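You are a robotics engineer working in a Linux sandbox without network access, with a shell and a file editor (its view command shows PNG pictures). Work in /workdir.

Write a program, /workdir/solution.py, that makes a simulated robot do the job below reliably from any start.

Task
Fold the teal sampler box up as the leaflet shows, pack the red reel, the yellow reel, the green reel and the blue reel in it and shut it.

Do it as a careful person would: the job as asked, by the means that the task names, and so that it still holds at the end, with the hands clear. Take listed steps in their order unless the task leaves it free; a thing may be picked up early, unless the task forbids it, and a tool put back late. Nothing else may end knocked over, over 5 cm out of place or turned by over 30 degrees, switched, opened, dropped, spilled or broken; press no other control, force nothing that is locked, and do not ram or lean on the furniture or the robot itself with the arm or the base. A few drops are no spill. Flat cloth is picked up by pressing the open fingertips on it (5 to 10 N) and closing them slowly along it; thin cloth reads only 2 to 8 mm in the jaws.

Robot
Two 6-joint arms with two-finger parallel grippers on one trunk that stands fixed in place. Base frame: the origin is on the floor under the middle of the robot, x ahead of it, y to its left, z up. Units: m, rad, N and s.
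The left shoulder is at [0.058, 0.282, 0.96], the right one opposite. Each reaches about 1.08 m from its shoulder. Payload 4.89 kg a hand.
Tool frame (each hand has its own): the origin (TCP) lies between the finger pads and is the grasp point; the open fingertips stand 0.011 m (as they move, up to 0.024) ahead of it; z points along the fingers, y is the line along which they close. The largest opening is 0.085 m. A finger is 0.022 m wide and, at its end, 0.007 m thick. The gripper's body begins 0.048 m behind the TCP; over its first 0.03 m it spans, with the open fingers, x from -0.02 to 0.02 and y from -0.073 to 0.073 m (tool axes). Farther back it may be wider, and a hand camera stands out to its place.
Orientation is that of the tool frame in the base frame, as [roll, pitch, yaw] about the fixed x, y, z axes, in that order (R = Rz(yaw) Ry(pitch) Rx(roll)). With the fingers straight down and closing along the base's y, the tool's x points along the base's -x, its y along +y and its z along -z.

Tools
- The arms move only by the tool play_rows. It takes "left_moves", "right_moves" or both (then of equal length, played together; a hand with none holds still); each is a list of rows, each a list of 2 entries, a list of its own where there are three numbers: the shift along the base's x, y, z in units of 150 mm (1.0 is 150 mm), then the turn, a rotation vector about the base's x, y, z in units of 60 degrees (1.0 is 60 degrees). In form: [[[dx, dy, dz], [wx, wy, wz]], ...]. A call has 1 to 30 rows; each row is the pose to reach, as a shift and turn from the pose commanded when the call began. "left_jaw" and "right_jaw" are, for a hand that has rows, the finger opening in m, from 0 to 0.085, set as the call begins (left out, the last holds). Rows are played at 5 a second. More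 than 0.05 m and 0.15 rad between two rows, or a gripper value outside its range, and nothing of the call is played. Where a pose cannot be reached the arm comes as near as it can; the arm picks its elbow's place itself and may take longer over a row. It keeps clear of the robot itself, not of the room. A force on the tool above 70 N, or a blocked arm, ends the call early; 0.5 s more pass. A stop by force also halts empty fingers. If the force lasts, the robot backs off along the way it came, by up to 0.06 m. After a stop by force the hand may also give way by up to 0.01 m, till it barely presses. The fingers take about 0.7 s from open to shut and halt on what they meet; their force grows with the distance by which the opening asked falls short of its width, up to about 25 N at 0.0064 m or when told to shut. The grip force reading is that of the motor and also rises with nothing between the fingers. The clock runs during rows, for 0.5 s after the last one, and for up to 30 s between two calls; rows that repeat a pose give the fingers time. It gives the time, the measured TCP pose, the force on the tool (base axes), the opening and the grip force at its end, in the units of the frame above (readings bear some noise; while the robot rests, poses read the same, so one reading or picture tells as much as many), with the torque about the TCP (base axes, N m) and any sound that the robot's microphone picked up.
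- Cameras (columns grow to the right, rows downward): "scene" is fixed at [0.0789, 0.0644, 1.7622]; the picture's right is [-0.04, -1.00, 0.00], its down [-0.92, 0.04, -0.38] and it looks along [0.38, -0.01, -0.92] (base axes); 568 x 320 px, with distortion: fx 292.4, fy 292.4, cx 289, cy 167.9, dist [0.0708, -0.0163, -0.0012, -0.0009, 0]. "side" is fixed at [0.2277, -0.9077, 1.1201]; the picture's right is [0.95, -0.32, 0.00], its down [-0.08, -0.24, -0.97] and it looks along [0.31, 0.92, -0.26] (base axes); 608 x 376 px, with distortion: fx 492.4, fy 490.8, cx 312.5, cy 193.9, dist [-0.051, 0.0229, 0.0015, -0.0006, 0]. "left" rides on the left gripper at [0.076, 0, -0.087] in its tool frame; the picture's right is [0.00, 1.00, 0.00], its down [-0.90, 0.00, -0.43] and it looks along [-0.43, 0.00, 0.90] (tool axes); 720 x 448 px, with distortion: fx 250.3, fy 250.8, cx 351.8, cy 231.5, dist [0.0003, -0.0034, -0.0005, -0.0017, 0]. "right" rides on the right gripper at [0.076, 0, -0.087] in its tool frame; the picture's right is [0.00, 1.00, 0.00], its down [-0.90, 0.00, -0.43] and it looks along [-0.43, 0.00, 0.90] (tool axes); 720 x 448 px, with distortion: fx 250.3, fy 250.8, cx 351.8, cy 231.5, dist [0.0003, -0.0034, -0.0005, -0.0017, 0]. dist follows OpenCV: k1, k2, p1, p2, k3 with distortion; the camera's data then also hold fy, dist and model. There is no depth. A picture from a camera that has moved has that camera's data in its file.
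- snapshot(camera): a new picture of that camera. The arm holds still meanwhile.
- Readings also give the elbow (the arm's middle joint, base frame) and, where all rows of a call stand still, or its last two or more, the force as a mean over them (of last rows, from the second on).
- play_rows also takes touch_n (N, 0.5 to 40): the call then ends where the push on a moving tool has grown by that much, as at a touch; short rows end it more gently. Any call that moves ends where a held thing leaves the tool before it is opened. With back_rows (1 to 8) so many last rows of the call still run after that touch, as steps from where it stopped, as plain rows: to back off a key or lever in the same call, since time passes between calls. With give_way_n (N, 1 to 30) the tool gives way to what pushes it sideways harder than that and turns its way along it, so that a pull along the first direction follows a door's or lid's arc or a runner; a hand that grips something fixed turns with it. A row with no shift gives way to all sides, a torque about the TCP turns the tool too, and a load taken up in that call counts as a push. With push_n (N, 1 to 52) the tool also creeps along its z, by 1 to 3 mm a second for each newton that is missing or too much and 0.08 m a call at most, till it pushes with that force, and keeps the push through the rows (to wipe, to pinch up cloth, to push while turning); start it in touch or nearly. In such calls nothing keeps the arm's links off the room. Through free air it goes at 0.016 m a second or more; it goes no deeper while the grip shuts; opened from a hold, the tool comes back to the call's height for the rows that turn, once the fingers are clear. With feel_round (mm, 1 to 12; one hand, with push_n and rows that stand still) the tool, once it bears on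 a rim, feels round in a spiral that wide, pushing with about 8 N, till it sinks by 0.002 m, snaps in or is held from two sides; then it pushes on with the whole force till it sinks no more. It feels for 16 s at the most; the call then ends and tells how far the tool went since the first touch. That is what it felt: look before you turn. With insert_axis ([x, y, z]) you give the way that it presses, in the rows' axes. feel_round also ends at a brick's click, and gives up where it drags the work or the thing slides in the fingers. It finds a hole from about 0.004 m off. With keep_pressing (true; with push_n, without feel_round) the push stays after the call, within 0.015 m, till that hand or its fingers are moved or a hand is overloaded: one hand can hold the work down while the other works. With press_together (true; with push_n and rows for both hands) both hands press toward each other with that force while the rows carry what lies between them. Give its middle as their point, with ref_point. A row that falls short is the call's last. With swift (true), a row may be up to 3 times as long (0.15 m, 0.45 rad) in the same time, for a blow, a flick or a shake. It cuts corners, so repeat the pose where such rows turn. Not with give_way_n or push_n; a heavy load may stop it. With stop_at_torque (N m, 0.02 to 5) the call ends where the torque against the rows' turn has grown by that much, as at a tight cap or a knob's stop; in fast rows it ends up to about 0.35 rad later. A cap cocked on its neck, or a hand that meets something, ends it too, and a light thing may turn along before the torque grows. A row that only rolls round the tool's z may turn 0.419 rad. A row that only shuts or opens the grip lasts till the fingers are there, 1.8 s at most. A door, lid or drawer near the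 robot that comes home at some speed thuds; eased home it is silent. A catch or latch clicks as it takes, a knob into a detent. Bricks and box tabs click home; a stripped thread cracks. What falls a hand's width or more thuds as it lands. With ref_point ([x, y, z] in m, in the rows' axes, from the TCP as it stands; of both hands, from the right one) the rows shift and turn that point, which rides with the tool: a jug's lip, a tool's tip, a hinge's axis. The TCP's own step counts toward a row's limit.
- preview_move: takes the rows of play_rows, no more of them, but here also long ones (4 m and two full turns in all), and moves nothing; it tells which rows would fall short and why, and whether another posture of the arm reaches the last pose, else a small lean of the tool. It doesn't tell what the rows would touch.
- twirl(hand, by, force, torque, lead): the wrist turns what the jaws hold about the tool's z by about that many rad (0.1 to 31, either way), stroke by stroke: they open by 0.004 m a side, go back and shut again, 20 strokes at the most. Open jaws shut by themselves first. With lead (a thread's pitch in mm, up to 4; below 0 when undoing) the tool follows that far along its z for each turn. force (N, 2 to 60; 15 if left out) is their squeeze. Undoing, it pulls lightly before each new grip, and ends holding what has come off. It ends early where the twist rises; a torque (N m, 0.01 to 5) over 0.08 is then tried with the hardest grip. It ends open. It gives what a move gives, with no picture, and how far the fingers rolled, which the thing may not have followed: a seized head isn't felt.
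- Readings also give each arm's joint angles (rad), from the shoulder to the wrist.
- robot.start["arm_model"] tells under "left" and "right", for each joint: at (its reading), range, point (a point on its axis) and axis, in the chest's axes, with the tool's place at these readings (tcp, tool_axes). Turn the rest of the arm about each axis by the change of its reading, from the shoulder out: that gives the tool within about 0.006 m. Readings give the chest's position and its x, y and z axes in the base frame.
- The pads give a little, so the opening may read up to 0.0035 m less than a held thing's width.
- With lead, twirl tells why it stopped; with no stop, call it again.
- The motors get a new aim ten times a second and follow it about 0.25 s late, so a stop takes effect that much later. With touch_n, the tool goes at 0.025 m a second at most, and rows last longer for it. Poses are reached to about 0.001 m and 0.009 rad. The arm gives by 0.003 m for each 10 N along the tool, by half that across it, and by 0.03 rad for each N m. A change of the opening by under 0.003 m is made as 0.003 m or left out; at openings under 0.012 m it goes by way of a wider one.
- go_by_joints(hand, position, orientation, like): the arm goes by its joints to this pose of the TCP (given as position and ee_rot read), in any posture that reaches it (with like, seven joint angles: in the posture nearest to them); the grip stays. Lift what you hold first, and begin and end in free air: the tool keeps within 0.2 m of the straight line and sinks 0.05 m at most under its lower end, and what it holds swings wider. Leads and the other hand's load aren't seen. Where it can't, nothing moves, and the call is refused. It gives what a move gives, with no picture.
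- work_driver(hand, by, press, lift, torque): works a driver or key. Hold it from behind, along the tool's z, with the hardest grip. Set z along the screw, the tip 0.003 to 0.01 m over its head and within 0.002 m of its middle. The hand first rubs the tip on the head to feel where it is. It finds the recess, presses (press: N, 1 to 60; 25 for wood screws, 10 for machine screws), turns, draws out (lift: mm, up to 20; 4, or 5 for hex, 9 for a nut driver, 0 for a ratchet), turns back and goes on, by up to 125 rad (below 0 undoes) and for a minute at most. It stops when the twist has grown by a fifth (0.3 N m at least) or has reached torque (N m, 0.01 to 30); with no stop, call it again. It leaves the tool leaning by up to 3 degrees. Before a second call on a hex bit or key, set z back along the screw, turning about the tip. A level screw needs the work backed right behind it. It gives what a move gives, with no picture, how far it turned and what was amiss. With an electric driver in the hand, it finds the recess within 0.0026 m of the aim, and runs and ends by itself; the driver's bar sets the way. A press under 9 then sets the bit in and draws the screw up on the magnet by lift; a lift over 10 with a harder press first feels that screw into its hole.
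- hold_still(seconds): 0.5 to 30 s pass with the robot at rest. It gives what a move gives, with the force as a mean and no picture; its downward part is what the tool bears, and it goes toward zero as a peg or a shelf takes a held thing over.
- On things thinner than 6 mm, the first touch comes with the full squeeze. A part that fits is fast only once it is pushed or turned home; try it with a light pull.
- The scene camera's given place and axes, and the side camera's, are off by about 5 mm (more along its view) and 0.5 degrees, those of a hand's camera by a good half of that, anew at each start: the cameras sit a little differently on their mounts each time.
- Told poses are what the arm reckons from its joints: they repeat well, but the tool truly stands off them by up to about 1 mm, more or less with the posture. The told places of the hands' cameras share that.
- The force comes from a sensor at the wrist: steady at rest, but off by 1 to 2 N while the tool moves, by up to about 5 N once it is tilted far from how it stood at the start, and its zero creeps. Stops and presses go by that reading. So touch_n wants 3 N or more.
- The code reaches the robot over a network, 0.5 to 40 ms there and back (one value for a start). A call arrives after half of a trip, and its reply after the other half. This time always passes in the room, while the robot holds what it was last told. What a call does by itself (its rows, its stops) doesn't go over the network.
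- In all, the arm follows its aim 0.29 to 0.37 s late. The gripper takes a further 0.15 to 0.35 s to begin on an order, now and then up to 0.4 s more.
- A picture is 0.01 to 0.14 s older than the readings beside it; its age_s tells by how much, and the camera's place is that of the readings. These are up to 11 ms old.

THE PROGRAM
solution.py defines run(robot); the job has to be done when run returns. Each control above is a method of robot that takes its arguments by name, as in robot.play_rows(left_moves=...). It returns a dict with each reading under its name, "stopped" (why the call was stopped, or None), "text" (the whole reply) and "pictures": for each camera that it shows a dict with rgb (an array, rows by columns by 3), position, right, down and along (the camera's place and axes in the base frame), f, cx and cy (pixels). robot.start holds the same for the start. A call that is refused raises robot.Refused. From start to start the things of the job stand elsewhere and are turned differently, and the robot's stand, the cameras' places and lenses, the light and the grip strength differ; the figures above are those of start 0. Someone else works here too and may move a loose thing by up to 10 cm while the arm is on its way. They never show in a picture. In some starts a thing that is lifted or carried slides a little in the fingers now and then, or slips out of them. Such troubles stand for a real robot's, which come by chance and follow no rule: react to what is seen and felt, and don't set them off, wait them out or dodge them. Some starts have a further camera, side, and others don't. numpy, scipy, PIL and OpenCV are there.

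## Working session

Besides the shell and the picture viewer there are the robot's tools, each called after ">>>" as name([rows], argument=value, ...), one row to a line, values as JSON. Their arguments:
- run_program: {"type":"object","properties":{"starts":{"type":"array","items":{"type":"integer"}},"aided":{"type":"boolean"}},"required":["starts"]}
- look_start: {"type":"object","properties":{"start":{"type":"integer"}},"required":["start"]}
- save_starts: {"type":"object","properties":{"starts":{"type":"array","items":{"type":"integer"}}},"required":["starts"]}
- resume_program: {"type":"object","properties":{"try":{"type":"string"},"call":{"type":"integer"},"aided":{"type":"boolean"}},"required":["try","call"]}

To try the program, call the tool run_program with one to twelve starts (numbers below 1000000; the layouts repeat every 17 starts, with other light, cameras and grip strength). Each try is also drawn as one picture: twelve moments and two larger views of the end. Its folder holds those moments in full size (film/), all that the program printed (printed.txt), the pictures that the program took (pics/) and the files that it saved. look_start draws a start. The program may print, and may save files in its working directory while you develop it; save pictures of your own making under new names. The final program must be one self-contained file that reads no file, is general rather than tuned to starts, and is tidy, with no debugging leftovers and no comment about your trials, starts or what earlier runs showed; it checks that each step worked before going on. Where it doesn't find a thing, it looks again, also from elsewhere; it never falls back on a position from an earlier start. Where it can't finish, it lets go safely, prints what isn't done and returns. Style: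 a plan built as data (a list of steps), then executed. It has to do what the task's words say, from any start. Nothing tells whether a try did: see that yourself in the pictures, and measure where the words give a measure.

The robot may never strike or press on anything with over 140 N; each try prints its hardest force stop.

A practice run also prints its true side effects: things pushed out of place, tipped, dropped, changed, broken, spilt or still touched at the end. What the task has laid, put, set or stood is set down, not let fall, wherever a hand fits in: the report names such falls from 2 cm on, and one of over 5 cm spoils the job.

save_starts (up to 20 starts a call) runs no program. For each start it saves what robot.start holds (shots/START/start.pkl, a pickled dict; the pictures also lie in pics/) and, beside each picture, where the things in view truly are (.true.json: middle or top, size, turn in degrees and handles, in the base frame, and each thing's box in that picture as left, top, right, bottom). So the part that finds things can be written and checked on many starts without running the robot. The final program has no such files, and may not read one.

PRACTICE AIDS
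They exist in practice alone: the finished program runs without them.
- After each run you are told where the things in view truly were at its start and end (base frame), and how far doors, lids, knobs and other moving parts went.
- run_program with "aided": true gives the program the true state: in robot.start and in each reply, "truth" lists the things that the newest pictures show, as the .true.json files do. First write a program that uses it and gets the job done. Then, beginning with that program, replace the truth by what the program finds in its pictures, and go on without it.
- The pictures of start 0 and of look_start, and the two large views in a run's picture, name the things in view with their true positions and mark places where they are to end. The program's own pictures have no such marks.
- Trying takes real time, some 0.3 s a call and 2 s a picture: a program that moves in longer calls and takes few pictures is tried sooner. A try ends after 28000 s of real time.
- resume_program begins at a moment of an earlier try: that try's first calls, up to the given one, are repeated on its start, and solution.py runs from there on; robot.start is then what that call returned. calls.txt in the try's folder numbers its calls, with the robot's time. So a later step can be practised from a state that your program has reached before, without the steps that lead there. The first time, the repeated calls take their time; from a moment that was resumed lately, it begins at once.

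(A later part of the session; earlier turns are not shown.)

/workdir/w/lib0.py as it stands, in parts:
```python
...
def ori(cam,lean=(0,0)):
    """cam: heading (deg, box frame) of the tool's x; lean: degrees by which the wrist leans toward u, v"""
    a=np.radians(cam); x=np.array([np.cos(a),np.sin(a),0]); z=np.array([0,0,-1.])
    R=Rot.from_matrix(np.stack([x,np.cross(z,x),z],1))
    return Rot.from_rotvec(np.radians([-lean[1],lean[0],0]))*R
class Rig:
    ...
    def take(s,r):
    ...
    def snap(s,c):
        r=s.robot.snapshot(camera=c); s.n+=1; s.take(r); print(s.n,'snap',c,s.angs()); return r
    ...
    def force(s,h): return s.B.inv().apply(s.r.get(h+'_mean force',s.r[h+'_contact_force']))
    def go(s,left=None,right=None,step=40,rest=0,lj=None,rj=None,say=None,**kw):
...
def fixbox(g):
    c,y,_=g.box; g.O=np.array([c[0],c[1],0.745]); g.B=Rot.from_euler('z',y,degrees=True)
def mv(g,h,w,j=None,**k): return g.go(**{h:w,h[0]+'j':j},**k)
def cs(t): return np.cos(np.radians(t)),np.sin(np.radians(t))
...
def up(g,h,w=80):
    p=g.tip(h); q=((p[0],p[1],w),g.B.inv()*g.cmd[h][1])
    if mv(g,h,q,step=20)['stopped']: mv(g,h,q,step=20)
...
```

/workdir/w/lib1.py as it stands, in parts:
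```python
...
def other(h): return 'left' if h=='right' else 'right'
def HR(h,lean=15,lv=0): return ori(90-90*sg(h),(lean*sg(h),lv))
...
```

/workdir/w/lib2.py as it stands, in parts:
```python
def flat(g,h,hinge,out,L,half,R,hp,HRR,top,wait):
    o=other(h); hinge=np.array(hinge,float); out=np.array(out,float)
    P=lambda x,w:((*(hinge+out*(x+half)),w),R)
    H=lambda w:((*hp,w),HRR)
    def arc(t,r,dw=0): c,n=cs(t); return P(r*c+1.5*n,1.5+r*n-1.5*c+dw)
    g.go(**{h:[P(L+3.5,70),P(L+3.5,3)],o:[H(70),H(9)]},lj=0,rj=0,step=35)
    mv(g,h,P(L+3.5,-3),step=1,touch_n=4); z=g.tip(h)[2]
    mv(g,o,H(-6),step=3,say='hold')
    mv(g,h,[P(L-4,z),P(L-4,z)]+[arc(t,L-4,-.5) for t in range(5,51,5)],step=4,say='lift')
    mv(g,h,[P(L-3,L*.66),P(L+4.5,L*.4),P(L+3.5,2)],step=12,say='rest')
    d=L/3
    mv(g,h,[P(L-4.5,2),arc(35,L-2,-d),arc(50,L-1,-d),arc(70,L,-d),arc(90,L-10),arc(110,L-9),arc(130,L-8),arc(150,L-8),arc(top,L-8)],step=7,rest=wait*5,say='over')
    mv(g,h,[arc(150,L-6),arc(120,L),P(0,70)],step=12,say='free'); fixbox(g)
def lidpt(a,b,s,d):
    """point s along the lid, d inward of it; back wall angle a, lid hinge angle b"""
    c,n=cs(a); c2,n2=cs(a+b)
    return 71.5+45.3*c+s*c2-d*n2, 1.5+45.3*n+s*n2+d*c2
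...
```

>>> resume_program(try="018_start0", call=111, aided=true)

```text
start 0: the program ran to its end; ended at 305 s after 36 calls; force stops 0; side effects: sampler lid is still touched; picture: runs/023_start0/film.png
truly, at the start (base frame, m): teal sampler box middle [0.426, -0.114, 0.746], turned -88.0 degrees; red reel middle [0.243, -0.002, 0.761], turned 136.0 degrees; teal sampler box inside top [0.428, -0.114, 0.748], turned -88.0 degrees; yellow reel middle [0.314, 0.057, 0.761], turned -95.0 degrees; green reel middle [0.459, 0.056, 0.761], turned -83.0 degrees; blue reel middle [0.562, 0.034, 0.761], turned -47.0 degrees; show tray leaflet middle [0.803, 0.375, 0.884], turned -90.0 degrees; side rail middle [0.668, 0.26, 0.753], turned -90.0 degrees; side rail middle [0.62, 0.26, 0.753], turned -90.0 degrees; corner post middle [0.57, 0.285, 0.768], turned -90.0 degrees; corner post middle [0.57, 0.235, 0.768], turned -90.0 degrees; corner post middle [0.57, 0.335, 0.768], turned -90.0 degrees; light switch rocker middle [0.886, -0.25, 1.143], turned to 7.0 degrees (shut -7.0, open 7.0); corner post middle [0.57, 0.185, 0.768], turned -90.0 degrees; teal sampler box right lid wing middle [0.615, -0.203, 0.746], turned to 0.0 degrees (shut 90.0, open 0.0); end board middle [0.515, 0.11, 0.765], turned 0.0 degrees
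truly, at the end (base frame, m): teal sampler box middle [0.377, -0.128, 0.746], turned -91.0 degrees; red reel middle [0.243, -0.002, 0.761], turned 136.0 degrees; teal sampler box inside top [0.378, -0.128, 0.748], turned -91.0 degrees; yellow reel middle [0.314, 0.057, 0.761], turned -95.0 degrees; green reel middle [0.459, 0.056, 0.761], turned -83.0 degrees; blue reel middle [0.556, 0.033, 0.767], turned 28.0 degrees; teal sampler box lid flap middle [0.332, -0.127, 0.878], turned to -9.1 degrees (shut 90.0, open 0.0); teal sampler box left lid wing middle [0.39, -0.052, 0.816], turned to 93.1 degrees (shut 90.0, open 0.0); teal sampler box lid middle [0.4, -0.128, 0.829], turned to 64.0 degrees (shut 90.0, open 0.0); teal sampler box left side middle [0.379, -0.046, 0.769], turned to 90.1 degrees (shut 90.0, open 0.0); teal sampler box right lid wing middle [0.386, -0.205, 0.816], turned to 90.1 degrees (shut 90.0, open 0.0); teal sampler box left front ear middle [0.31, -0.073, 0.769], turned to 89.6 degrees (shut 90.0, open 0.0); teal sampler box wall top middle [0.308, -0.126, 0.792], turned to 84.8 degrees (shut 90.0, open 0.0); teal sampler box left back ear middle [0.447, -0.074, 0.769], turned to 89.0 degrees (shut 90.0, open 0.0); teal sampler box inner wall middle [0.312, -0.126, 0.77], turned to 94.3 degrees (shut 90.0, open 0.0); teal sampler box front wall middle [0.305, -0.126, 0.769], turned to 89.4 degrees (shut 90.0, open 0.0)
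truly, parts that move: light switch rocker turns from -7 (shut) to 7 (open) degrees: 7 at the start, 7 to 7 on the way, 7 at the end; teal sampler box right lid wing turns from 90 (shut) to 0 (open) degrees: 0 at the start, 0 to 93.1 on the way, 90.1 at the end; teal sampler box lid flap turns from 90 (shut) to 0 (open) degrees: 98.9 at the start, -54.7 to 98.9 on the way, -9.1 at the end; teal sampler box left side turns from 90 (shut) to 0 (open) degrees: 89.8 at the start, 89.8 to 90.7 on the way, 90.1 at the end; teal sampler box left back ear turns from 90 (shut) to 0 (open) degrees: 85.8 at the start, 85.8 to 90 on the way, 89 at the end; teal sampler box inner wall turns from 90 (shut) to 0 (open) degrees: 98.4 at the start, 94.3 to 98.4 on the way, 94.3 at the end; teal sampler box left front ear turns from 90 (shut) to 0 (open) degrees: 89.6 at the start, 89.6 to 89.6 on the way, 89.6 at the end; teal sampler box wall top turns from 90 (shut) to 0 (open) degrees: 80.6 at the start, 80.6 to 84.8 on the way, 84.8 at the end
1 snap side fw=89.4 iw=98.4 lbe=85.8 lf=98.9 lfe=89.6 ls=89.8 rbe=85.3 wt=80.6 box [0.385, -0.122, 0.746] -89 t0
4 unbend r [ 14.6 245.8  24.4] F[ 0.1 -0.6  0.8] lf=68 rlw=93.1 box [0.385, -0.123, 0.746] -89 t0
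5 rest r [ 15.5 225.1  24.3] F[-0.3  0.9  0.4] lf=79.1
6 unbend r [ 15.4 253.4  20.9] F[ 0.6 -1.5  0.8] lf=49.4
7 rest r [ 15.5 224.8  24.6] F[-0.1  0.3  1. ] lf=77.6
8 unbend r [ 15.6 259.9  15. ] F[ 0.3 -1.4  2.1] lf=29.4
9 rest r [ 15.7 225.4  23.9] F[0.5 0.1 0.6] lf=60.7
11 straddle r [ 77.4 196.8  14.8] F[0.3 0.8 0.4] 
12 pinch r [ 77.  197.2  14.8] F[-0.1  1.7  1.2] rlw=89.6
0.0027 263.0
13 lift r [ 78.   55.  122.9] F[2.4 4.4 9.6] bw=88.4 l=2.7 lbe=89.5 lf=61.5 rlw=90.3
14 back r [ 77.8 119.7 112.4] F[ 2.2 -2.1 -1.1] bw=49.4 l=16.1 lbe=86.6
15 open r [ 77.7 120.2 114.1] F[1.7 1.3 0.4] bw=32.7 rs=89.7
16 off r [ 10.5 239.7 189.3] F[0.3 0.3 0.5] 
19 hold l [-83.5  -9.3  44.9] F[-0.7 -3.5 31. ] l=5.8 ls=90.7 box [0.385, -0.123, 0.747] -89 t0
20 behind r [ 15.4 239.9  84.1] F[0.1 0.7 1.2] llw=93.2
21 push r [ 15.6  -7.3 106.8] F[0.2 2.  2. ] l=56.2 lbe=90 lf=62.1 llw=93.9 box [0.385, -0.123, 0.746] -89 t0
23 push 65 r [ 15.2 -14.2  93.3] F[0.4 0.3 1.8] l=62.9 ls=90.1 box [0.38, -0.127, 0.746] -91 t0
24 push 75 r [ 15.6 -21.5  75.2] F[0.4 1.1 1.9] l=73.6 llw=93.2 box [0.379, -0.128, 0.746] -91 t0
25 push 85 r [ 15.2 -24.   58.2] F[-0.6  0.1  4.5] l=83.5 lf=49.6
26 push 90 r [ 14.9 -24.6  50.9] F[ 1.4  0.6 11.5] l=87.5 lf=11.6
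27 push 93 r [ 15.3 -23.4  47.6] F[ 1.   1.1 16.4] iw=94.3 l=91.2 lf=-35.7 wt=84.7 box [0.379, -0.127, 0.746] -91 t0
[-1.1  3.3 12.2] [3.25, 1.17, 12.15]
[-0.9  3.9 10.9] [3.88, 0.97, 10.88]
[-0.6  3.9 10.3] [3.89, 0.69, 10.3]
28 off r [ 15.4 -24.8  48. ] F[0.5 0.4 3.1] l=92.7 lf=-28.3 box [0.377, -0.128, 0.746] -91 t0
29 off r [ 15.5 -25.   51.4] F[ 0.  -0.1  0.7] l=91 lf=-9.3
30 off r [ 15.4 -24.6  59.3] F[0.2 0.1 1.5] l=87
31 off r [ 15.4 -24.5  78.9] F[-0.   0.   0.1] l=77.6
32 off r [ 15.3 -24.6 118.8] F[ 0.1 -0.   0.1] l=64 lbe=89
33 snap side
```

```bash
cd /workdir; cat > w/e11.py <<'EOF'
def raise_lid(g):
    def W(a,b,lean,dz=0):
        v,w=lidpt(a,b,80,24); c,n=cs(lean)
        return ((77,v+10*n,w-10*c+dz),ori(-90,(0,-lean)))
    g.go(right=[W(0,0,0,55),W(0,0,0,55),W(0,0,0)],rj=0.05,step=25,say='straddle')
    r=g.go(right=[W(0,0,0)],rj=0,say='pinch'); print(r['right_opening'],r['time_s'])
    r=g.go(right=[W(q,0,q*.5) for q in range(10,91,10)],step=25,say='lift')
    g.go(right=[W(q,0,45) for q in (80,70,60)],step=25,say='back')
    g.go(right=[W(60,0,45)],rj=0.04,say='open')
    p,R=W(60,0,45)
    g.go(right=[((p[0],p[1]-45,p[2]+45),R),((40,140,220),ori(-90)),((10,240,190),ori(-90))],say='off')
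    up(g,'left',70)
    L=ori(-90,(-15,-18))
    g.go(left=[((-35,-71,80),L),((-35,-71,52),L)],right=((15,240,150),ori(-90)),rj=0)
    g.go(left=[((-35,-71,42),L)],step=3,say='hold')
def shut(g):
    R=ori(0,(15,5))
    def C(a,b):
        if a+b<=90: v,w=lidpt(a,b,135,-1.5); w-=27
        else: v,w=lidpt(a,b,100,-1.5)
        return ((35,v+8,w),R)
    g.go(right=[((35,250,150),R),((35,250,85),R)],say='behind')
    g.go(right=[C(*x) for x in [(40,6),(50,8),(60,8),(70,8),(82,8),(90,10),(90,20),(90,30),(90,40),(90,50),(90,57)]],step=25,say='push')
    for b in (65,70,75,80):
        g.go(right=[C(90,b)],step=10,say='push %s'%b)
    g.snap('side')
    L=ori(-90,(-15,-18)); g.go(left=[((-35,-72,50),L),((-35,-85,55),L),((-50,-100,90),L)],step=10)
    for b in (85,90,93):
        g.go(right=[C(90,b)],step=10,say='push %s'%b)
    for i in range(3):
        g.take(g.robot.hold_still(seconds=3)); print(g.force('right'),g.r['right_mean force'])
    for w in (48,52,60,80,120): g.go(right=[((35,-20,w),R)],step=20,rest=3,say='off')
    g.snap('side')
def run(robot):
    g=Rig(robot)
    g.snap('side'); fixbox(g)
    R=ori(-90)
    up(g,'right',70)
    g.go(right=[((15,225,70),R),((15,225,18),R)])
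    for t in (50,):
        c,n=cs(t)
        g.go(right=[((15,250-11,25),R),((15,250-11+25*c-1.5*n,1.5+25*n+1.5*c),R)],step=8,rest=3,say='unbend')
        g.go(right=[((15,225,25),R)],step=10,say='rest')
    up(g,'right',70)
    raise_lid(g); shut(g)
EOF
cat w/lib0.py w/lib1.py w/lib2.py w/e11.py > solution.py
```

```text
(no output)
```

>>> resume_program(try="018_start0", call=111, aided=true)

```text
start 0: the program ran to its end; ended at 305 s after 35 calls; force stops 0; side effects: sampler lid is still touched; picture: runs/024_start0/film.png
truly, at the start (base frame, m): teal sampler box middle [0.426, -0.114, 0.746], turned -88.0 degrees; red reel middle [0.243, -0.002, 0.761], turned 136.0 degrees; teal sampler box inside top [0.428, -0.114, 0.748], turned -88.0 degrees; yellow reel middle [0.314, 0.057, 0.761], turned -95.0 degrees; green reel middle [0.459, 0.056, 0.761], turned -83.0 degrees; blue reel middle [0.562, 0.034, 0.761], turned -47.0 degrees; show tray leaflet middle [0.803, 0.375, 0.884], turned -90.0 degrees; side rail middle [0.668, 0.26, 0.753], turned -90.0 degrees; side rail middle [0.62, 0.26, 0.753], turned -90.0 degrees; corner post middle [0.57, 0.285, 0.768], turned -90.0 degrees; corner post middle [0.57, 0.235, 0.768], turned -90.0 degrees; corner post middle [0.57, 0.335, 0.768], turned -90.0 degrees; light switch rocker middle [0.886, -0.25, 1.143], turned to 7.0 degrees (shut -7.0, open 7.0); corner post middle [0.57, 0.185, 0.768], turned -90.0 degrees; teal sampler box right lid wing middle [0.615, -0.203, 0.746], turned to 0.0 degrees (shut 90.0, open 0.0); end board middle [0.515, 0.11, 0.765], turned 0.0 degrees
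truly, at the end (base frame, m): teal sampler box middle [0.375, -0.125, 0.746], turned -91.0 degrees; red reel middle [0.243, -0.002, 0.761], turned 136.0 degrees; teal sampler box inside top [0.377, -0.125, 0.748], turned -91.0 degrees; yellow reel middle [0.314, 0.057, 0.761], turned -95.0 degrees; green reel middle [0.459, 0.056, 0.761], turned -83.0 degrees; blue reel middle [0.556, 0.033, 0.767], turned 28.0 degrees; teal sampler box lid flap middle [0.339, -0.124, 0.855], turned to 96.7 degrees (shut 90.0, open 0.0); teal sampler box lid middle [0.401, -0.125, 0.831], turned to 62.6 degrees (shut 90.0, open 0.0); teal sampler box right lid wing middle [0.388, -0.202, 0.819], turned to 90.1 degrees (shut 90.0, open 0.0); teal sampler box left front ear middle [0.308, -0.071, 0.769], turned to 89.6 degrees (shut 90.0, open 0.0); teal sampler box wall top middle [0.307, -0.124, 0.792], turned to 81.0 degrees (shut 90.0, open 0.0); teal sampler box front wall middle [0.304, -0.124, 0.769], turned to 89.4 degrees (shut 90.0, open 0.0); teal sampler box inner wall middle [0.311, -0.124, 0.77], turned to 98.0 degrees (shut 90.0, open 0.0); teal sampler box left lid wing middle [0.39, -0.049, 0.819], turned to 93.1 degrees (shut 90.0, open 0.0); teal sampler box right side middle [0.375, -0.206, 0.769], turned to 89.7 degrees (shut 90.0, open 0.0); teal sampler box left side middle [0.376, -0.043, 0.769], turned to 89.8 degrees (shut 90.0, open 0.0)
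truly, parts that move: light switch rocker turns from -7 (shut) to 7 (open) degrees: 7 at the start, 7 to 7 on the way, 7 at the end; teal sampler box right lid wing turns from 90 (shut) to 0 (open) degrees: 0 at the start, 0 to 93.1 on the way, 90.1 at the end; teal sampler box lid flap turns from 90 (shut) to 0 (open) degrees: 98.9 at the start, 47.9 to 105.2 on the way, 96.7 at the end; teal sampler box left side turns from 90 (shut) to 0 (open) degrees: 89.8 at the start, 89.8 to 89.8 on the way, 89.8 at the end; teal sampler box left back ear turns from 90 (shut) to 0 (open) degrees: 85.8 at the start, 85.8 to 89.5 on the way, 86.1 at the end; teal sampler box inner wall turns from 90 (shut) to 0 (open) degrees: 98.4 at the start, 98 to 98.4 on the way, 98 at the end; teal sampler box left front ear turns from 90 (shut) to 0 (open) degrees: 89.6 at the start, 89.6 to 90 on the way, 89.6 at the end; teal sampler box wall top turns from 90 (shut) to 0 (open) degrees: 80.6 at the start, 80.6 to 81 on the way, 81 at the end
1 snap side fw=89.4 iw=98.4 lbe=85.8 lf=98.9 lfe=89.6 ls=89.8 rbe=85.3 wt=80.6 box [0.385, -0.122, 0.746] -89 t0
4 unbend r [ 15.1 254.   20.8] F[-0.5 -1.3  0.8] lf=47.9 rlw=93.1 box [0.385, -0.123, 0.746] -89 t0
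5 rest r [ 15.6 225.3  24.5] F[-0.3  0.4 -0.3] lf=77.1
7 straddle r [ 77.1 197.   14.7] F[-0.2  0.2  0.8] 
8 pinch r [ 76.8 197.   14.6] F[-0.3 -0.1 -0.1] rlw=89.7
0.0027 256.1
9 lift r [ 77.7  55.1 123. ] F[4.  3.8 9.5] bw=89.7 l=1.2 lbe=89.5 lf=77.8 rlw=90.5
10 back r [ 77.7 119.5 112.7] F[ 1.2 -2.9 -1.7] bw=49.6 l=16.4 lbe=86.6
11 open r [ 77.7 120.3 114.4] F[1.4 0.9 0.1] bw=33.7 rs=89.7
12 off r [  9.8 239.9 189. ] F[0.2 0.4 1.5] 
15 hold l [-34.6 -70.   48. ] F[-6.7 -2.2 39.5] fw=90.5 l=6 llw=93.2 box [0.385, -0.123, 0.747] -89 t0
16 behind r [ 35.  249.5  83.8] F[-0.1 -0.7  1.3]  box [0.385, -0.124, 0.747] -89 t0
17 push r [ 35.2  -2.9 102.2] F[-0.2  1.2  0.3] l=56 lf=86.8 box [0.385, -0.124, 0.748] -89 t1
18 push 65 r [35.1 -9.8 90.1] F[0.7 2.4 2.5] l=64.3 lf=90.6 box [0.385, -0.124, 0.747] -89 t1
19 push 70 r [ 35.7 -13.3  82.2] F[-0.7  1.5  2.6] l=69.6 lf=101.2
20 push 75 r [ 35.3 -16.6  73.4] F[-0.1  1.2  2.7] l=75.3 lf=103.7
21 push 80 r [ 35.2 -18.1  65.1] F[0.7 0.8 2.5] l=80.5 lf=105.2 box [0.385, -0.124, 0.747] -89 t0
22 snap side 
24 push 85 r [ 35.1 -19.3  56.3] F[-1.1 -0.9  2.3] bw=88.7 fw=89.4 l=87.3 lf=96.8 rbe=89.5 box [0.376, -0.125, 0.746] -90 t0
25 push 90 r [ 35.1 -20.8  48. ] F[-0.  -0.6  2.2] bw=90 l=92.1
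26 push 93 r [ 35.2 -19.1  46.2] F[-0.2 -0.9 13. ] bw=88.4 l=94.6 lf=96
[-0.3 -0.7 13. ] [-0.68, 0.25, 12.97]
[-0.3 -0.6 12.9] [-0.6, 0.29, 12.94]
[-0.3 -0.6 12.9] [-0.58, 0.3, 12.88]
27 off r [ 35.2 -19.2  47.2] F[-0.5 -0.1  1.4] lf=96.7
28 off r [ 35.3 -19.   51. ] F[-0.6 -0.4  0.6] l=91.9
29 off r [ 35.3 -19.2  59.4] F[-0.5 -0.3  1.7] bw=86.7 l=87.4
30 off r [ 35.4 -19.4  78.9] F[-0.5 -0.2  0.2] l=76.8
31 off r [ 35.5 -19.3 119.4] F[-0.3 -0.3 -0. ] l=62.6 box [0.375, -0.125, 0.746] -91 t0
32 snap side
```

```bash
cd /workdir; python3 - <<'EOF'
s=open('w/lib2.py').read()
s=s[:s.index('def raise_lid')]
s=s.replace("arc(90,L-10),arc(110,L-9),arc(130,L-8),arc(150,L-8),arc(top,L-8)]","arc(90,L-10)]+[arc(t,L-8) for t in np.linspace(90,top,5)[1:]]").replace("[arc(150,L-6),arc(120,L),P(0,70)]","[arc(top-20,L-6),arc(top-50,L+5),P(L*cs(top-50)[0],70)]")
e=open('w/e11.py').read()
s+=e[:e.index('def run')]
open('w/lib2.py','w').write(s)
EOF
cat > w/e12.py <<'EOF'
def run(robot):
    g=Rig(robot)
    g.go(left=[((-35,-70,90),HR('left')),((-60,150,200),HR('left'))],right=[((30,-60,90),ori(0)),((0,0,70),ori(0))],lj=0)
    g.snap('left'); fixbox(g)
    g.go(right=((0,0,8),ori(0)),step=30); g.go(right=((0,0,-5),ori(0)),step=3,say='press')
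    g.go(right=((20,-35,-5),ori(0)),step=12,say='drag');g.go(right=((40,-70,-5),ori(0)),step=5,say='drag'); g.go(right=((40,-70,70),ori(0)),step=30,say='up'); fixbox(g)
    flat(g,'right',(77,195),(1,0),36,11,ori(0),(-25,195),HR('left'),166,0)
    up(g,'left',70)
    flat(g,'left',(-77,195),(-1,0),36,11,ori(180),(25,195),HR('right'),166,0)
    up(g,'right',70)
    g.go(right=((60,280,70),ori(0,(10,0))))
    flat(g,'right',(8,250),(0,1),36,5.5,ori(0),(-5,145),HR('left',20,-12),105,0)
    up(g,'left',70)
    L=HR('left',20,-10)
    g.go(left=[((-15,10,70),L),((-15,10,9),L)])
    g.go(left=((-15,10,-4),L),step=3,say='hold')
    raise_lid(g); shut(g)
EOF
cat w/lib0.py w/lib1.py w/lib2.py w/e12.py > solution.py
```

```text
(no output)
```

>>> resume_program(try="016_start0", call=58, aided=true)

```text
start 0: the program ran to its end; ended at 259 s after 63 calls; force stops 4, the hardest at 94 N; side effects: sampler front is still touched; sampler lid is still touched; picture: runs/025_start0/film.png
truly, at the start (base frame, m): teal sampler box middle [0.426, -0.114, 0.746], turned -88.0 degrees; red reel middle [0.243, -0.002, 0.761], turned 136.0 degrees; teal sampler box inside top [0.428, -0.114, 0.748], turned -88.0 degrees; yellow reel middle [0.314, 0.057, 0.761], turned -95.0 degrees; green reel middle [0.459, 0.056, 0.761], turned -83.0 degrees; blue reel middle [0.562, 0.034, 0.761], turned -47.0 degrees; show tray leaflet middle [0.803, 0.375, 0.884], turned -90.0 degrees; side rail middle [0.668, 0.26, 0.753], turned -90.0 degrees; side rail middle [0.62, 0.26, 0.753], turned -90.0 degrees; corner post middle [0.57, 0.285, 0.768], turned -90.0 degrees; corner post middle [0.57, 0.235, 0.768], turned -90.0 degrees; corner post middle [0.57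, 0.335, 0.768], turned -90.0 degrees; light switch rocker middle [0.886, -0.25, 1.143], turned to 7.0 degrees (shut -7.0, open 7.0); corner post middle [0.57, 0.185, 0.768], turned -90.0 degrees; teal sampler box right lid wing middle [0.615, -0.203, 0.746], turned to 0.0 degrees (shut 90.0, open 0.0); end board middle [0.515, 0.11, 0.765], turned 0.0 degrees
truly, at the end (base frame, m): teal sampler box middle [0.27, -0.104, 0.746], turned -130.0 degrees; red reel middle [0.239, 0.008, 0.761], turned 149.0 degrees; teal sampler box inside top [0.271, -0.105, 0.748], turned -130.0 degrees; yellow reel middle [0.314, 0.057, 0.761], turned -95.0 degrees; green reel middle [0.459, 0.056, 0.761], turned -83.0 degrees; blue reel middle [0.562, 0.034, 0.761], turned -47.0 degrees; teal sampler box lid middle [0.347, -0.169, 0.852], turned to 24.8 degrees (shut 90.0, open 0.0); teal sampler box lid flap middle [0.342, -0.166, 0.931], turned to 47.6 degrees (shut 90.0, open 0.0); teal sampler box wall top middle [0.217, -0.06, 0.792], turned to 77.6 degrees (shut 90.0, open 0.0); teal sampler box left lid wing middle [0.387, -0.096, 0.856], turned to 73.3 degrees (shut 90.0, open 0.0); teal sampler box right lid wing middle [0.282, -0.222, 0.856], turned to 73.3 degrees (shut 90.0, open 0.0); teal sampler box inner wall middle [0.22, -0.062, 0.771], turned to 101.2 degrees (shut 90.0, open 0.0); teal sampler box left side middle [0.323, -0.041, 0.769], turned to 88.5 degrees (shut 90.0, open 0.0); teal sampler box front wall middle [0.215, -0.058, 0.769], turned to 89.5 degrees (shut 90.0, open 0.0); teal sampler box left back ear middle [0.359, -0.106, 0.77], turned to 86.7 degrees (shut 90.0, open 0.0); teal sampler box back wall middle [0.333, -0.158, 0.766], turned to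 59.6 degrees (shut 90.0, open 0.0)
truly, parts that move: light switch rocker turns from -7 (shut) to 7 (open) degrees: 7 at the start, 7 to 7 on the way, 7 at the end; teal sampler box right lid wing turns from 90 (shut) to 0 (open) degrees: 0 at the start, 0 to 160.9 on the way, 73.3 at the end; teal sampler box wall top turns from 90 (shut) to 0 (open) degrees: 80.5 at the start, 77.6 to 80.7 on the way, 77.6 at the end; teal sampler box left front ear turns from 90 (shut) to 0 (open) degrees: 89.6 at the start, 89.6 to 89.6 on the way, 89.6 at the end; teal sampler box inner wall turns from 90 (shut) to 0 (open) degrees: 98.5 at the start, 98.2 to 101.3 on the way, 101.2 at the end; teal sampler box front wall turns from 90 (shut) to 0 (open) degrees: 89.4 at the start, 89.4 to 90.5 on the way, 89.5 at the end; teal sampler box left side turns from 90 (shut) to 0 (open) degrees: 89.9 at the start, 88.4 to 89.9 on the way, 88.5 at the end; teal sampler box right side turns from 90 (shut) to 0 (open) degrees: 89.8 at the start, 88.2 to 89.8 on the way, 88.2 at the end
77.3  55.8 124.5] F[0.8 4.3 7.7] bw=88.9 lbe=89.5 rbe=89.5 box [0.389, -0.145, 0.746] -88 t0
38 back r [ 77.2 119.4 114.3] F[ 1.6 -2.8 -1.2] bw=50.3 l=14.7 lbe=86.7 rbe=86.7 rlw=90.2 box [0.39, -0.145, 0.746] -88 t0
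39 open r [ 77.2 120.9 115.2] F[0.8 0.7 0.5] bw=33 l=5 lbe=86.1 rbe=85.6 rlw=81.8
40 off r [ 10.2 240.5 189.5] F[0.3 0.2 0.3] 
43 hold l [-35.  -70.7  48.6] F[-2.3  0.3 15.2]  box [0.39, -0.145, 0.747] -88 t1
44 behind r [ 34.8 250.5  85.4] F[-0.3  0.9  1.2] lf=54 box [0.39, -0.145, 0.746] -88 t0
45 push r [ 36.9   4.5 115.8] F[ 3.6 17.2 32.4] fw=90.5 l=43.1 lf=48 llw=78.2 ls=88.7 rbe=97.1 rlw=78.2 rs=88.7 box [0.386, -0.148, 0.746] -90 t0
46 push 65 r [ 36.8   3.9 115.7] F[ 4.6 26.1 60.3] llw=76.9 rbe=103.8 rlw=76.9
   >> stopped in row 1 (right hand): the force on the tool passed its limit at 84 N (the readings are from after the stop)
47 push 70 r [ 37.1   4.3 115.3] F[1.  2.2 3.3] fw=89.8 iw=100 l=42.4 rbe=101.7 rlw=76.3 wt=79 box [0.383, -0.15, 0.746] -92 t0
   >> stopped in row 5 (right hand): the force on the tool passed its limit at 85 N (the readings are from after the stop)
48 push 75 r [ 37.4   2.1 113.4] F[0.4 1.4 2.6] llw=75.4 rbe=100.3 rlw=75.4 wt=78.3 box [0.381, -0.151, 0.747] -94 t0
   >> stopped in row 6 (right hand): the force on the tool passed its limit at 89 N (the readings are from after the stop)
49 push 80 r [ 37.7   0.8 110.5] F[1.2 1.9 3.8] iw=101 llw=74.7 rbe=99.6 rlw=74.7 box [0.378, -0.153, 0.746] -96 t0
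50 snap side 
   >> stopped in row 6 (right hand): the force on the tool passed its limit at 94 N (the readings are from after the stop)
52 push 85 r [37.  -2.5 95.6] F[0.  0.9 0.8] bw=89.1 l=34 llw=73.3 rbe=89.5 rlw=73.3 wt=77.6 box [0.347, -0.147, 0.746] -102 t0
53 push 90 r [ 35.1 -20.1  49.3] F[-0.4 -0.3  1.3] bw=75.2 l=29.8 lbe=88.2 rbe=88.2 box [0.288, -0.123, 0.747] -117 t0
54 push 93 r [ 35.2 -20.   44.2] F[-0.1 -0.3  1.6] bw=71.4 l=28.1 box [0.28, -0.117, 0.747] -121 t0
[-0.3 -0.3  1.8] [-0.32, 0.32, 1.78]
[-0.3 -0.3  1.7] [-0.31, 0.31, 1.73]
[-0.4 -0.3  1.7] [-0.35, 0.34, 1.72]
55 off r [ 35.5 -19.3  49.6] F[-1.1 -0.2  0.2] bw=63.8 l=26 lbe=87.1 rbe=87.1 box [0.27, -0.106, 0.746] -129 t0
56 off r [ 35.4 -19.1  53.7] F[-0.6  0.4  0.2]  box [0.269, -0.106, 0.747] -130 t0
57 off r [ 35.4 -19.2  61.7] F[-0.5  0.1  0.7]  box [0.27, -0.105, 0.747] -130 t0
58 off r [ 35.5 -19.5  81.5] F[-0.3 -1.1 -0.4] 
59 off r [ 35.7 -19.6 121.6] F[-0.6 -0.2 -0.4] bw=59.6 l=24.8 box [0.27, -0.104, 0.746] -130 t0
60 snap side
```

```bash
cd /workdir; head -32 runs/025*/printed.txt | cut -c1-150; sed -n 92,103p runs/025*/calls.txt
```

```text
2 snap left fw=89.4 iw=98.5 lbe=86 ls=89.9 rbe=85.5 rs=89.8 wt=80.5 box [0.431, -0.115, 0.747] -88 t0
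4 press r [ 0.2 -0.3  2.3] F[ 2.6 -4.5 22.7]  box [0.431, -0.115, 0.746] -88 t0
5 drag r [ 17.6 -30.5   2.5] F[-3.8  7.  17.3]  box [0.412, -0.128, 0.746] -88 t0
6 drag r [ 37.5 -65.3   2.3] F[-3.6  7.1 20.4]  box [0.39, -0.143, 0.746] -88 t0
7 up r [ 40.5 -70.4  69.8] F[ 0.1 -0.5  0.2]  box [0.389, -0.144, 0.746] -88 t0
   >> stopped in row 6 (right hand): the force on the tool changed by as much as was asked
10 hold l [-24.5 195.    5.6] F[-3.8 -6.2 25.8]  box [0.389, -0.144, 0.747] -88 t0
11 lift r [114.1 194.8  26. ] F[11.3 -1.5  4.4] rlw=43.3
12 rest r [127.6 194.4   2.5] F[ 0.3 -0.4  1.2] rlw=17
13 over r [ 61.6 194.9  11.6] F[ 3.  -1.   3.2] rlw=160.9
14 free r [ 72.3 195.1  69.8] F[ 0.1 -0.3  0.3] rlw=81.7
   >> stopped in row 7 (left hand): the force on the tool changed by as much as was asked
18 hold r [ 25.3 194.6   4.9] F[ 3.1 -7.3 28. ] 
19 lift l [-114.2  195.6   26.3] F[-13.4   0.8   6.2] llw=43.4
20 rest l [-128.4  195.     2.2] F[0.4 0.3 0.2] llw=17
21 over l [-62.  195.1  11.4] F[-2.6  0.9  3.5] llw=161.7 box [0.39, -0.144, 0.747] -88 t0
22 free l [-72.1 195.3  69.6] F[ 0.6  0.1 -0.6] llw=81.9
   >> stopped in row 7 (right hand): the force on the tool changed by as much as was asked
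27 hold l [ -4.8 145.9   6.9] F[-2.6 -2.9 25.6] 
28 lift r [  7.9 277.9  24.8] F[0.  0.8 0.1] lf=6.3
29 rest r [  7.7 295.1   2.4] F[ 0.4 -0.2  0.9]  box [0.39, -0.145, 0.747] -88 t0
30 over r [  8.3 251.   32.3] F[1.3 2.7 6.5] lf=98.5
31 free r [  7.8 275.9  69.8] F[-0.2  0.6 -0.6] lf=47.9
34 hold l [-14.9  10.    6.6] F[-2.9 -3.7 22.7]  box [0.389, -0.145, 0.746] -88 t0
35 straddle r [ 76.8 197.1  15.9] F[ 0.2 -0.4  0.4] 
36 pinch r [ 76.3 197.1  15.7] F[-0.5  0.   0.2] rlw=89.5 box [0.39, -0.145, 0.746] -88 t0
0.0027 206.9
37 lift r [ 77.3  55.8 124.5] F[0.8 4.3 7.7] bw=88.9 lbe=89.5 rbe=89.5 box [0.389, -0.145, 0.746] -88 t0
38 back r [ 77.2 119.4 114.3] F[ 1.6 -2.8 -1.2] bw=50.3 l=14.7 lbe=86.7 rbe=86.7 rlw=90.2 box [0.39, -0.145, 0.746] -88 t0
39 open r [ 77.2 120.9 115.2] F[0.8 0.7 0.5] bw=33 l=5 lbe=86.1 rbe=85.6 rlw=81.8
40 off r [ 10.2 240.5 189.5] F[0.3 0.2 0.3] 
43 hold l [-35.  -70.7  48.6] F[-2.3  0.3 15.2]  box [0.39, -0.145, 0.747] -88 t1
92 201.3 s play_rows
93 205.3 s play_rows
94 206.9 s play_rows
95 209.3 s play_rows
96 210.6 s play_rows
97 212.1 s play_rows
98 215.1 s play_rows
99 216.6 s play_rows
100 219.8 s play_rows
101 221.3 s play_rows
102 224.9 s play_rows
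103 228.9 s play_rows
```

```bash
cd /workdir; cat >> w/lib2.py <<'EOF'
def repress(g,h,hinge,out,L,half,R,hp,HRR,top,wait):
    o=other(h); hinge=np.array(hinge,float); out=np.array(out,float)
    P=lambda x,w:((*(hinge+out*(x+half)),w),R)
    H=lambda w:((*hp,w),HRR)
    def arc(t,r,dw=0): c,n=cs(t); return P(r*c+1.5*n,1.5+r*n-1.5*c+dw)
    g.go(**{h:[P(L,70),P(L,15)],o:[H(70),H(9)]},lj=0,rj=0,step=35)
    mv(g,o,H(-3),step=4)
    mv(g,h,[arc(70,L,-12),arc(90,L-10)]+[arc(t,L-8) for t in np.linspace(90,top,5)[1:]],step=10,rest=wait*5,say='over')
    g.go(**{h:[arc(top-20,L-6),arc(top-50,L+5),P(L*cs(top-50)[0],70)],o:[H(-3),H(-3),H(70)]},step=20,say='free'); fixbox(g)
EOF
cat > w/e13.py <<'EOF'
def run(robot):
    g=Rig(robot)
    g.go(left=[((-60,150,200),HR('left'))],lj=0)
    g.snap('left'); fixbox(g)
    repress(g,'right',(77,195),(1,0),36,11,ori(0),(-25,195),HR('left'),174,2)
    repress(g,'left',(-77,195),(-1,0),36,11,ori(180),(25,195),HR('right'),174,2)
    g.go(right=((60,280,70),ori(0,(10,0))))
    repress(g,'right',(8,250),(0,1),36,5.5,ori(0),(-5,145),HR('left',20,-12),160,0)
    L=HR('left',20,-10)
    g.go(left=[((-15,10,70),L),((-15,10,9),L)])
    g.go(left=((-15,10,-4),L),step=3,say='hold')
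    raise_lid(g); shut(g)
EOF
cat w/lib0.py w/lib1.py w/lib2.py w/e13.py > solution.py
```

```text
(no output)
```

>>> resume_program(try="025_start0", call=90, aided=true)

```text
start 0: the program ran to its end; ended at 289 s after 46 calls; force stops 0; side effects: none; picture: runs/026_start0/film.png
truly, at the start (base frame, m): teal sampler box middle [0.426, -0.114, 0.746], turned -88.0 degrees; red reel middle [0.243, -0.002, 0.761], turned 136.0 degrees; teal sampler box inside top [0.428, -0.114, 0.748], turned -88.0 degrees; yellow reel middle [0.314, 0.057, 0.761], turned -95.0 degrees; green reel middle [0.459, 0.056, 0.761], turned -83.0 degrees; blue reel middle [0.562, 0.034, 0.761], turned -47.0 degrees; show tray leaflet middle [0.803, 0.375, 0.884], turned -90.0 degrees; side rail middle [0.668, 0.26, 0.753], turned -90.0 degrees; side rail middle [0.62, 0.26, 0.753], turned -90.0 degrees; corner post middle [0.57, 0.285, 0.768], turned -90.0 degrees; corner post middle [0.57, 0.235, 0.768], turned -90.0 degrees; corner post middle [0.57, 0.335, 0.768], turned -90.0 degrees; light switch rocker middle [0.886, -0.25, 1.143], turned to 7.0 degrees (shut -7.0, open 7.0); corner post middle [0.57, 0.185, 0.768], turned -90.0 degrees; teal sampler box right lid wing middle [0.615, -0.203, 0.746], turned to 0.0 degrees (shut 90.0, open 0.0); end board middle [0.515, 0.11, 0.765], turned 0.0 degrees
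truly, at the end (base frame, m): teal sampler box middle [0.39, -0.145, 0.746], turned -88.0 degrees; red reel middle [0.243, -0.002, 0.761], turned 136.0 degrees; teal sampler box inside top [0.392, -0.145, 0.748], turned -88.0 degrees; yellow reel middle [0.314, 0.057, 0.761], turned -95.0 degrees; green reel middle [0.459, 0.056, 0.761], turned -83.0 degrees; blue reel middle [0.562, 0.034, 0.761], turned -47.0 degrees; teal sampler box wall top middle [0.322, -0.148, 0.792], turned to 80.6 degrees (shut 90.0, open 0.0); teal sampler box lid middle [0.397, -0.145, 0.789], turned to 94.5 degrees (shut 90.0, open 0.0); teal sampler box front wall middle [0.319, -0.148, 0.769], turned to 89.4 degrees (shut 90.0, open 0.0); teal sampler box inner wall middle [0.326, -0.147, 0.77], turned to 98.4 degrees (shut 90.0, open 0.0); teal sampler box lid flap middle [0.33, -0.147, 0.769], turned to 85.1 degrees (shut 90.0, open 0.0); teal sampler box right lid wing middle [0.398, -0.222, 0.772], turned to 90.0 degrees (shut 90.0, open 0.0); teal sampler box right side middle [0.393, -0.227, 0.769], turned to 89.7 degrees (shut 90.0, open 0.0); teal sampler box left side middle [0.387, -0.064, 0.769], turned to 89.8 degrees (shut 90.0, open 0.0); teal sampler box left lid wing middle [0.392, -0.069, 0.772], turned to 95.0 degrees (shut 90.0, open 0.0); teal sampler box right back ear middle [0.461, -0.199, 0.769], turned to 89.4 degrees (shut 90.0, open 0.0)
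truly, parts that move: light switch rocker turns from -7 (shut) to 7 (open) degrees: 7 at the start, 7 to 7 on the way, 7 at the end; teal sampler box right lid wing turns from 90 (shut) to 0 (open) degrees: 0 at the start, 0 to 170.7 on the way, 90 at the end; teal sampler box wall top turns from 90 (shut) to 0 (open) degrees: 80.5 at the start, 80.5 to 80.6 on the way, 80.6 at the end; teal sampler box left front ear turns from 90 (shut) to 0 (open) degrees: 89.6 at the start, 89.6 to 89.6 on the way, 89.6 at the end; teal sampler box inner wall turns from 90 (shut) to 0 (open) degrees: 98.5 at the start, 98.4 to 98.5 on the way, 98.4 at the end; teal sampler box front wall turns from 90 (shut) to 0 (open) degrees: 89.4 at the start, 89.4 to 90 on the way, 89.4 at the end; teal sampler box left side turns from 90 (shut) to 0 (open) degrees: 89.9 at the start, 89.8 to 89.9 on the way, 89.8 at the end; teal sampler box right side turns from 90 (shut) to 0 (open) degrees: 89.8 at the start, 89.7 to 89.8 on the way, 89.7 at the end
2 snap left lbe=85.8 lf=47.9 llw=81.9 ls=89.8 rbe=85.4 rlw=81.7 box [0.389, -0.144, 0.747] -88 t0
5 over r [ 60.5 194.7   7.2] F[1.5 0.4 4. ] rlw=170.7 rs=89.8
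6 free l [-24.5 195.   70.5] F[ 0.6 -0.2 -1.3] r [ 68.7 194.4  70.2] F[ 0.1 -0.1  0.4] rlw=95.1
9 over l [-59.5 194.5   7.6] F[-1.8  1.6  3.1] llw=171 box [0.39, -0.144, 0.747] -88 t0
10 free l [-67.2 194.9  70.5] F[ 0.1  0.4 -0.7] r [ 25.3 194.9  70. ] F[-0.4 -0.1  0.1] llw=95.2
14 over r [  8.5 229.6  13.9] F[0.2 3.3 3.4] lf=154 box [0.39, -0.145, 0.747] -88 t0
15 free l [ -4.3 145.   70.5] F[ 0.4 -0.6 -1. ] r [  8.7 243.   69.8] F[-0.  -0.1 -0.5] lf=77.9 box [0.39, -0.144, 0.747] -88 t0
17 hold l [-14.2   9.6   6.7] F[-3.5 -3.8 22.2] fw=89.4 iw=98.4 wt=80.5 box [0.39, -0.145, 0.746] -88 t0
18 straddle r [ 77.1 196.   16. ] F[0.  0.2 0.4] 
19 pinch r [ 76.9 196.4  16. ] F[0.2 0.7 2.2] rlw=90
0.0032 239.6
20 lift r [ 78.2  55.5 123.7] F[3.4 4.6 8.3] bw=89.8 lbe=89.5 rbe=89.5
21 back r [ 77.6 118.3 114.1] F[ 1.8 -2.5 -1.9] bw=51.1 l=14.1 lbe=86.8 rbe=86.7
22 open r [ 77.7 119.5 115.4] F[1.8 1.6 0.9] bw=33.7 l=4.7 lbe=86.1 rbe=85.6
23 off r [ 10.5 239.2 190.1] F[-0.2 -0.5  0.5] 
26 hold l [-34.7 -71.   48.5] F[-1.3 -1.3 13.5] 
27 behind r [ 35.2 249.   85.2] F[-0.3 -0.4  1. ] 
28 push r [ 35.6  -3.6 103.1] F[0.3 0.9 1.7] l=55.9 rbe=90 box [0.39, -0.145, 0.747] -88 t0
29 push 65 r [35.2 -9.3 93.6] F[1.1 4.5 7.7] l=61.8 box [0.39, -0.145, 0.746] -88 t0
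30 push 70 r [ 36.  -14.   83.9] F[0.  1.4 2.5] l=68.7 lf=95.8
31 push 75 r [ 36.  -17.4  74.3] F[0.1 0.7 2.4] l=74.8 lf=99.9
32 push 80 r [ 35.7 -19.3  66.8] F[0.7 1.2 3.5] l=79.4 lf=99.3
33 snap side 
35 push 85 r [ 35.8 -20.1  57. ] F[-0.3  0.1  1.7] bw=90.1 l=85.9 lf=93.4
36 push 90 r [ 35.8 -21.4  49.1] F[-0.5 -0.8  1.6] l=90.7 lf=89.7
37 push 93 r [ 35.6 -19.7  45.6] F[-0.8 -1.   9.6] bw=88.5 l=94.3 lf=85.6
[-0.8 -0.7  9.9] [-0.71, 0.77, 9.88]
[-0.7 -0.6  9.9] [-0.67, 0.72, 9.86]
[-0.7 -0.6  9.8] [-0.62, 0.68, 9.84]
38 off r [ 35.7 -20.7  47.7] F[0.1 0.1 1.6] bw=87.4
39 off r [ 35.7 -20.5  52.2] F[-0.4 -0.7  1.1] 
40 off r [ 35.6 -20.5  59.6] F[-0.6  0.2  0.4] 
41 off r [ 35.9 -20.7  79.9] F[-0.5 -0.3  0.6] 
42 off r [ 35.4 -20.3 120.2] F[-0.4 -0.7  0.5] 
43 snap side
```

```bash
cd /workdir; CROP=130,170,400,338 python3 w/show.py last 2 700 _side | tail -1; python3 - <<'EOF'
from PIL import Image
im=Image.open('/workdir/w/a.png'); print(im.size); im.crop((0,im.size[1]-870,1400,im.size[1])).save('/workdir/w/a.png')
EOF
cat > w/e14.py <<'EOF'
def run(robot):
    g=Rig(robot)
    g.snap('side'); fixbox(g)
    R=ori(0,(15,5))
    for w in (60,56,53,50,48,46):
        r=g.go(right=[((35,-20,w),R)],step=6,say='push')
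        g.go(right=[((35,-20,66),R)],step=10,rest=3,say='off')
    print(r['text'])
    g.go(right=[((35,-20,110),R)],step=20)
    for i in range(3):
        g.take(g.robot.hold_still(seconds=10)); print(g.ang)
EOF
cat w/lib0.py w/lib1.py w/lib2.py w/e14.py > solution.py
```

```text
runs/026_start0 2
(1400, 435)
```

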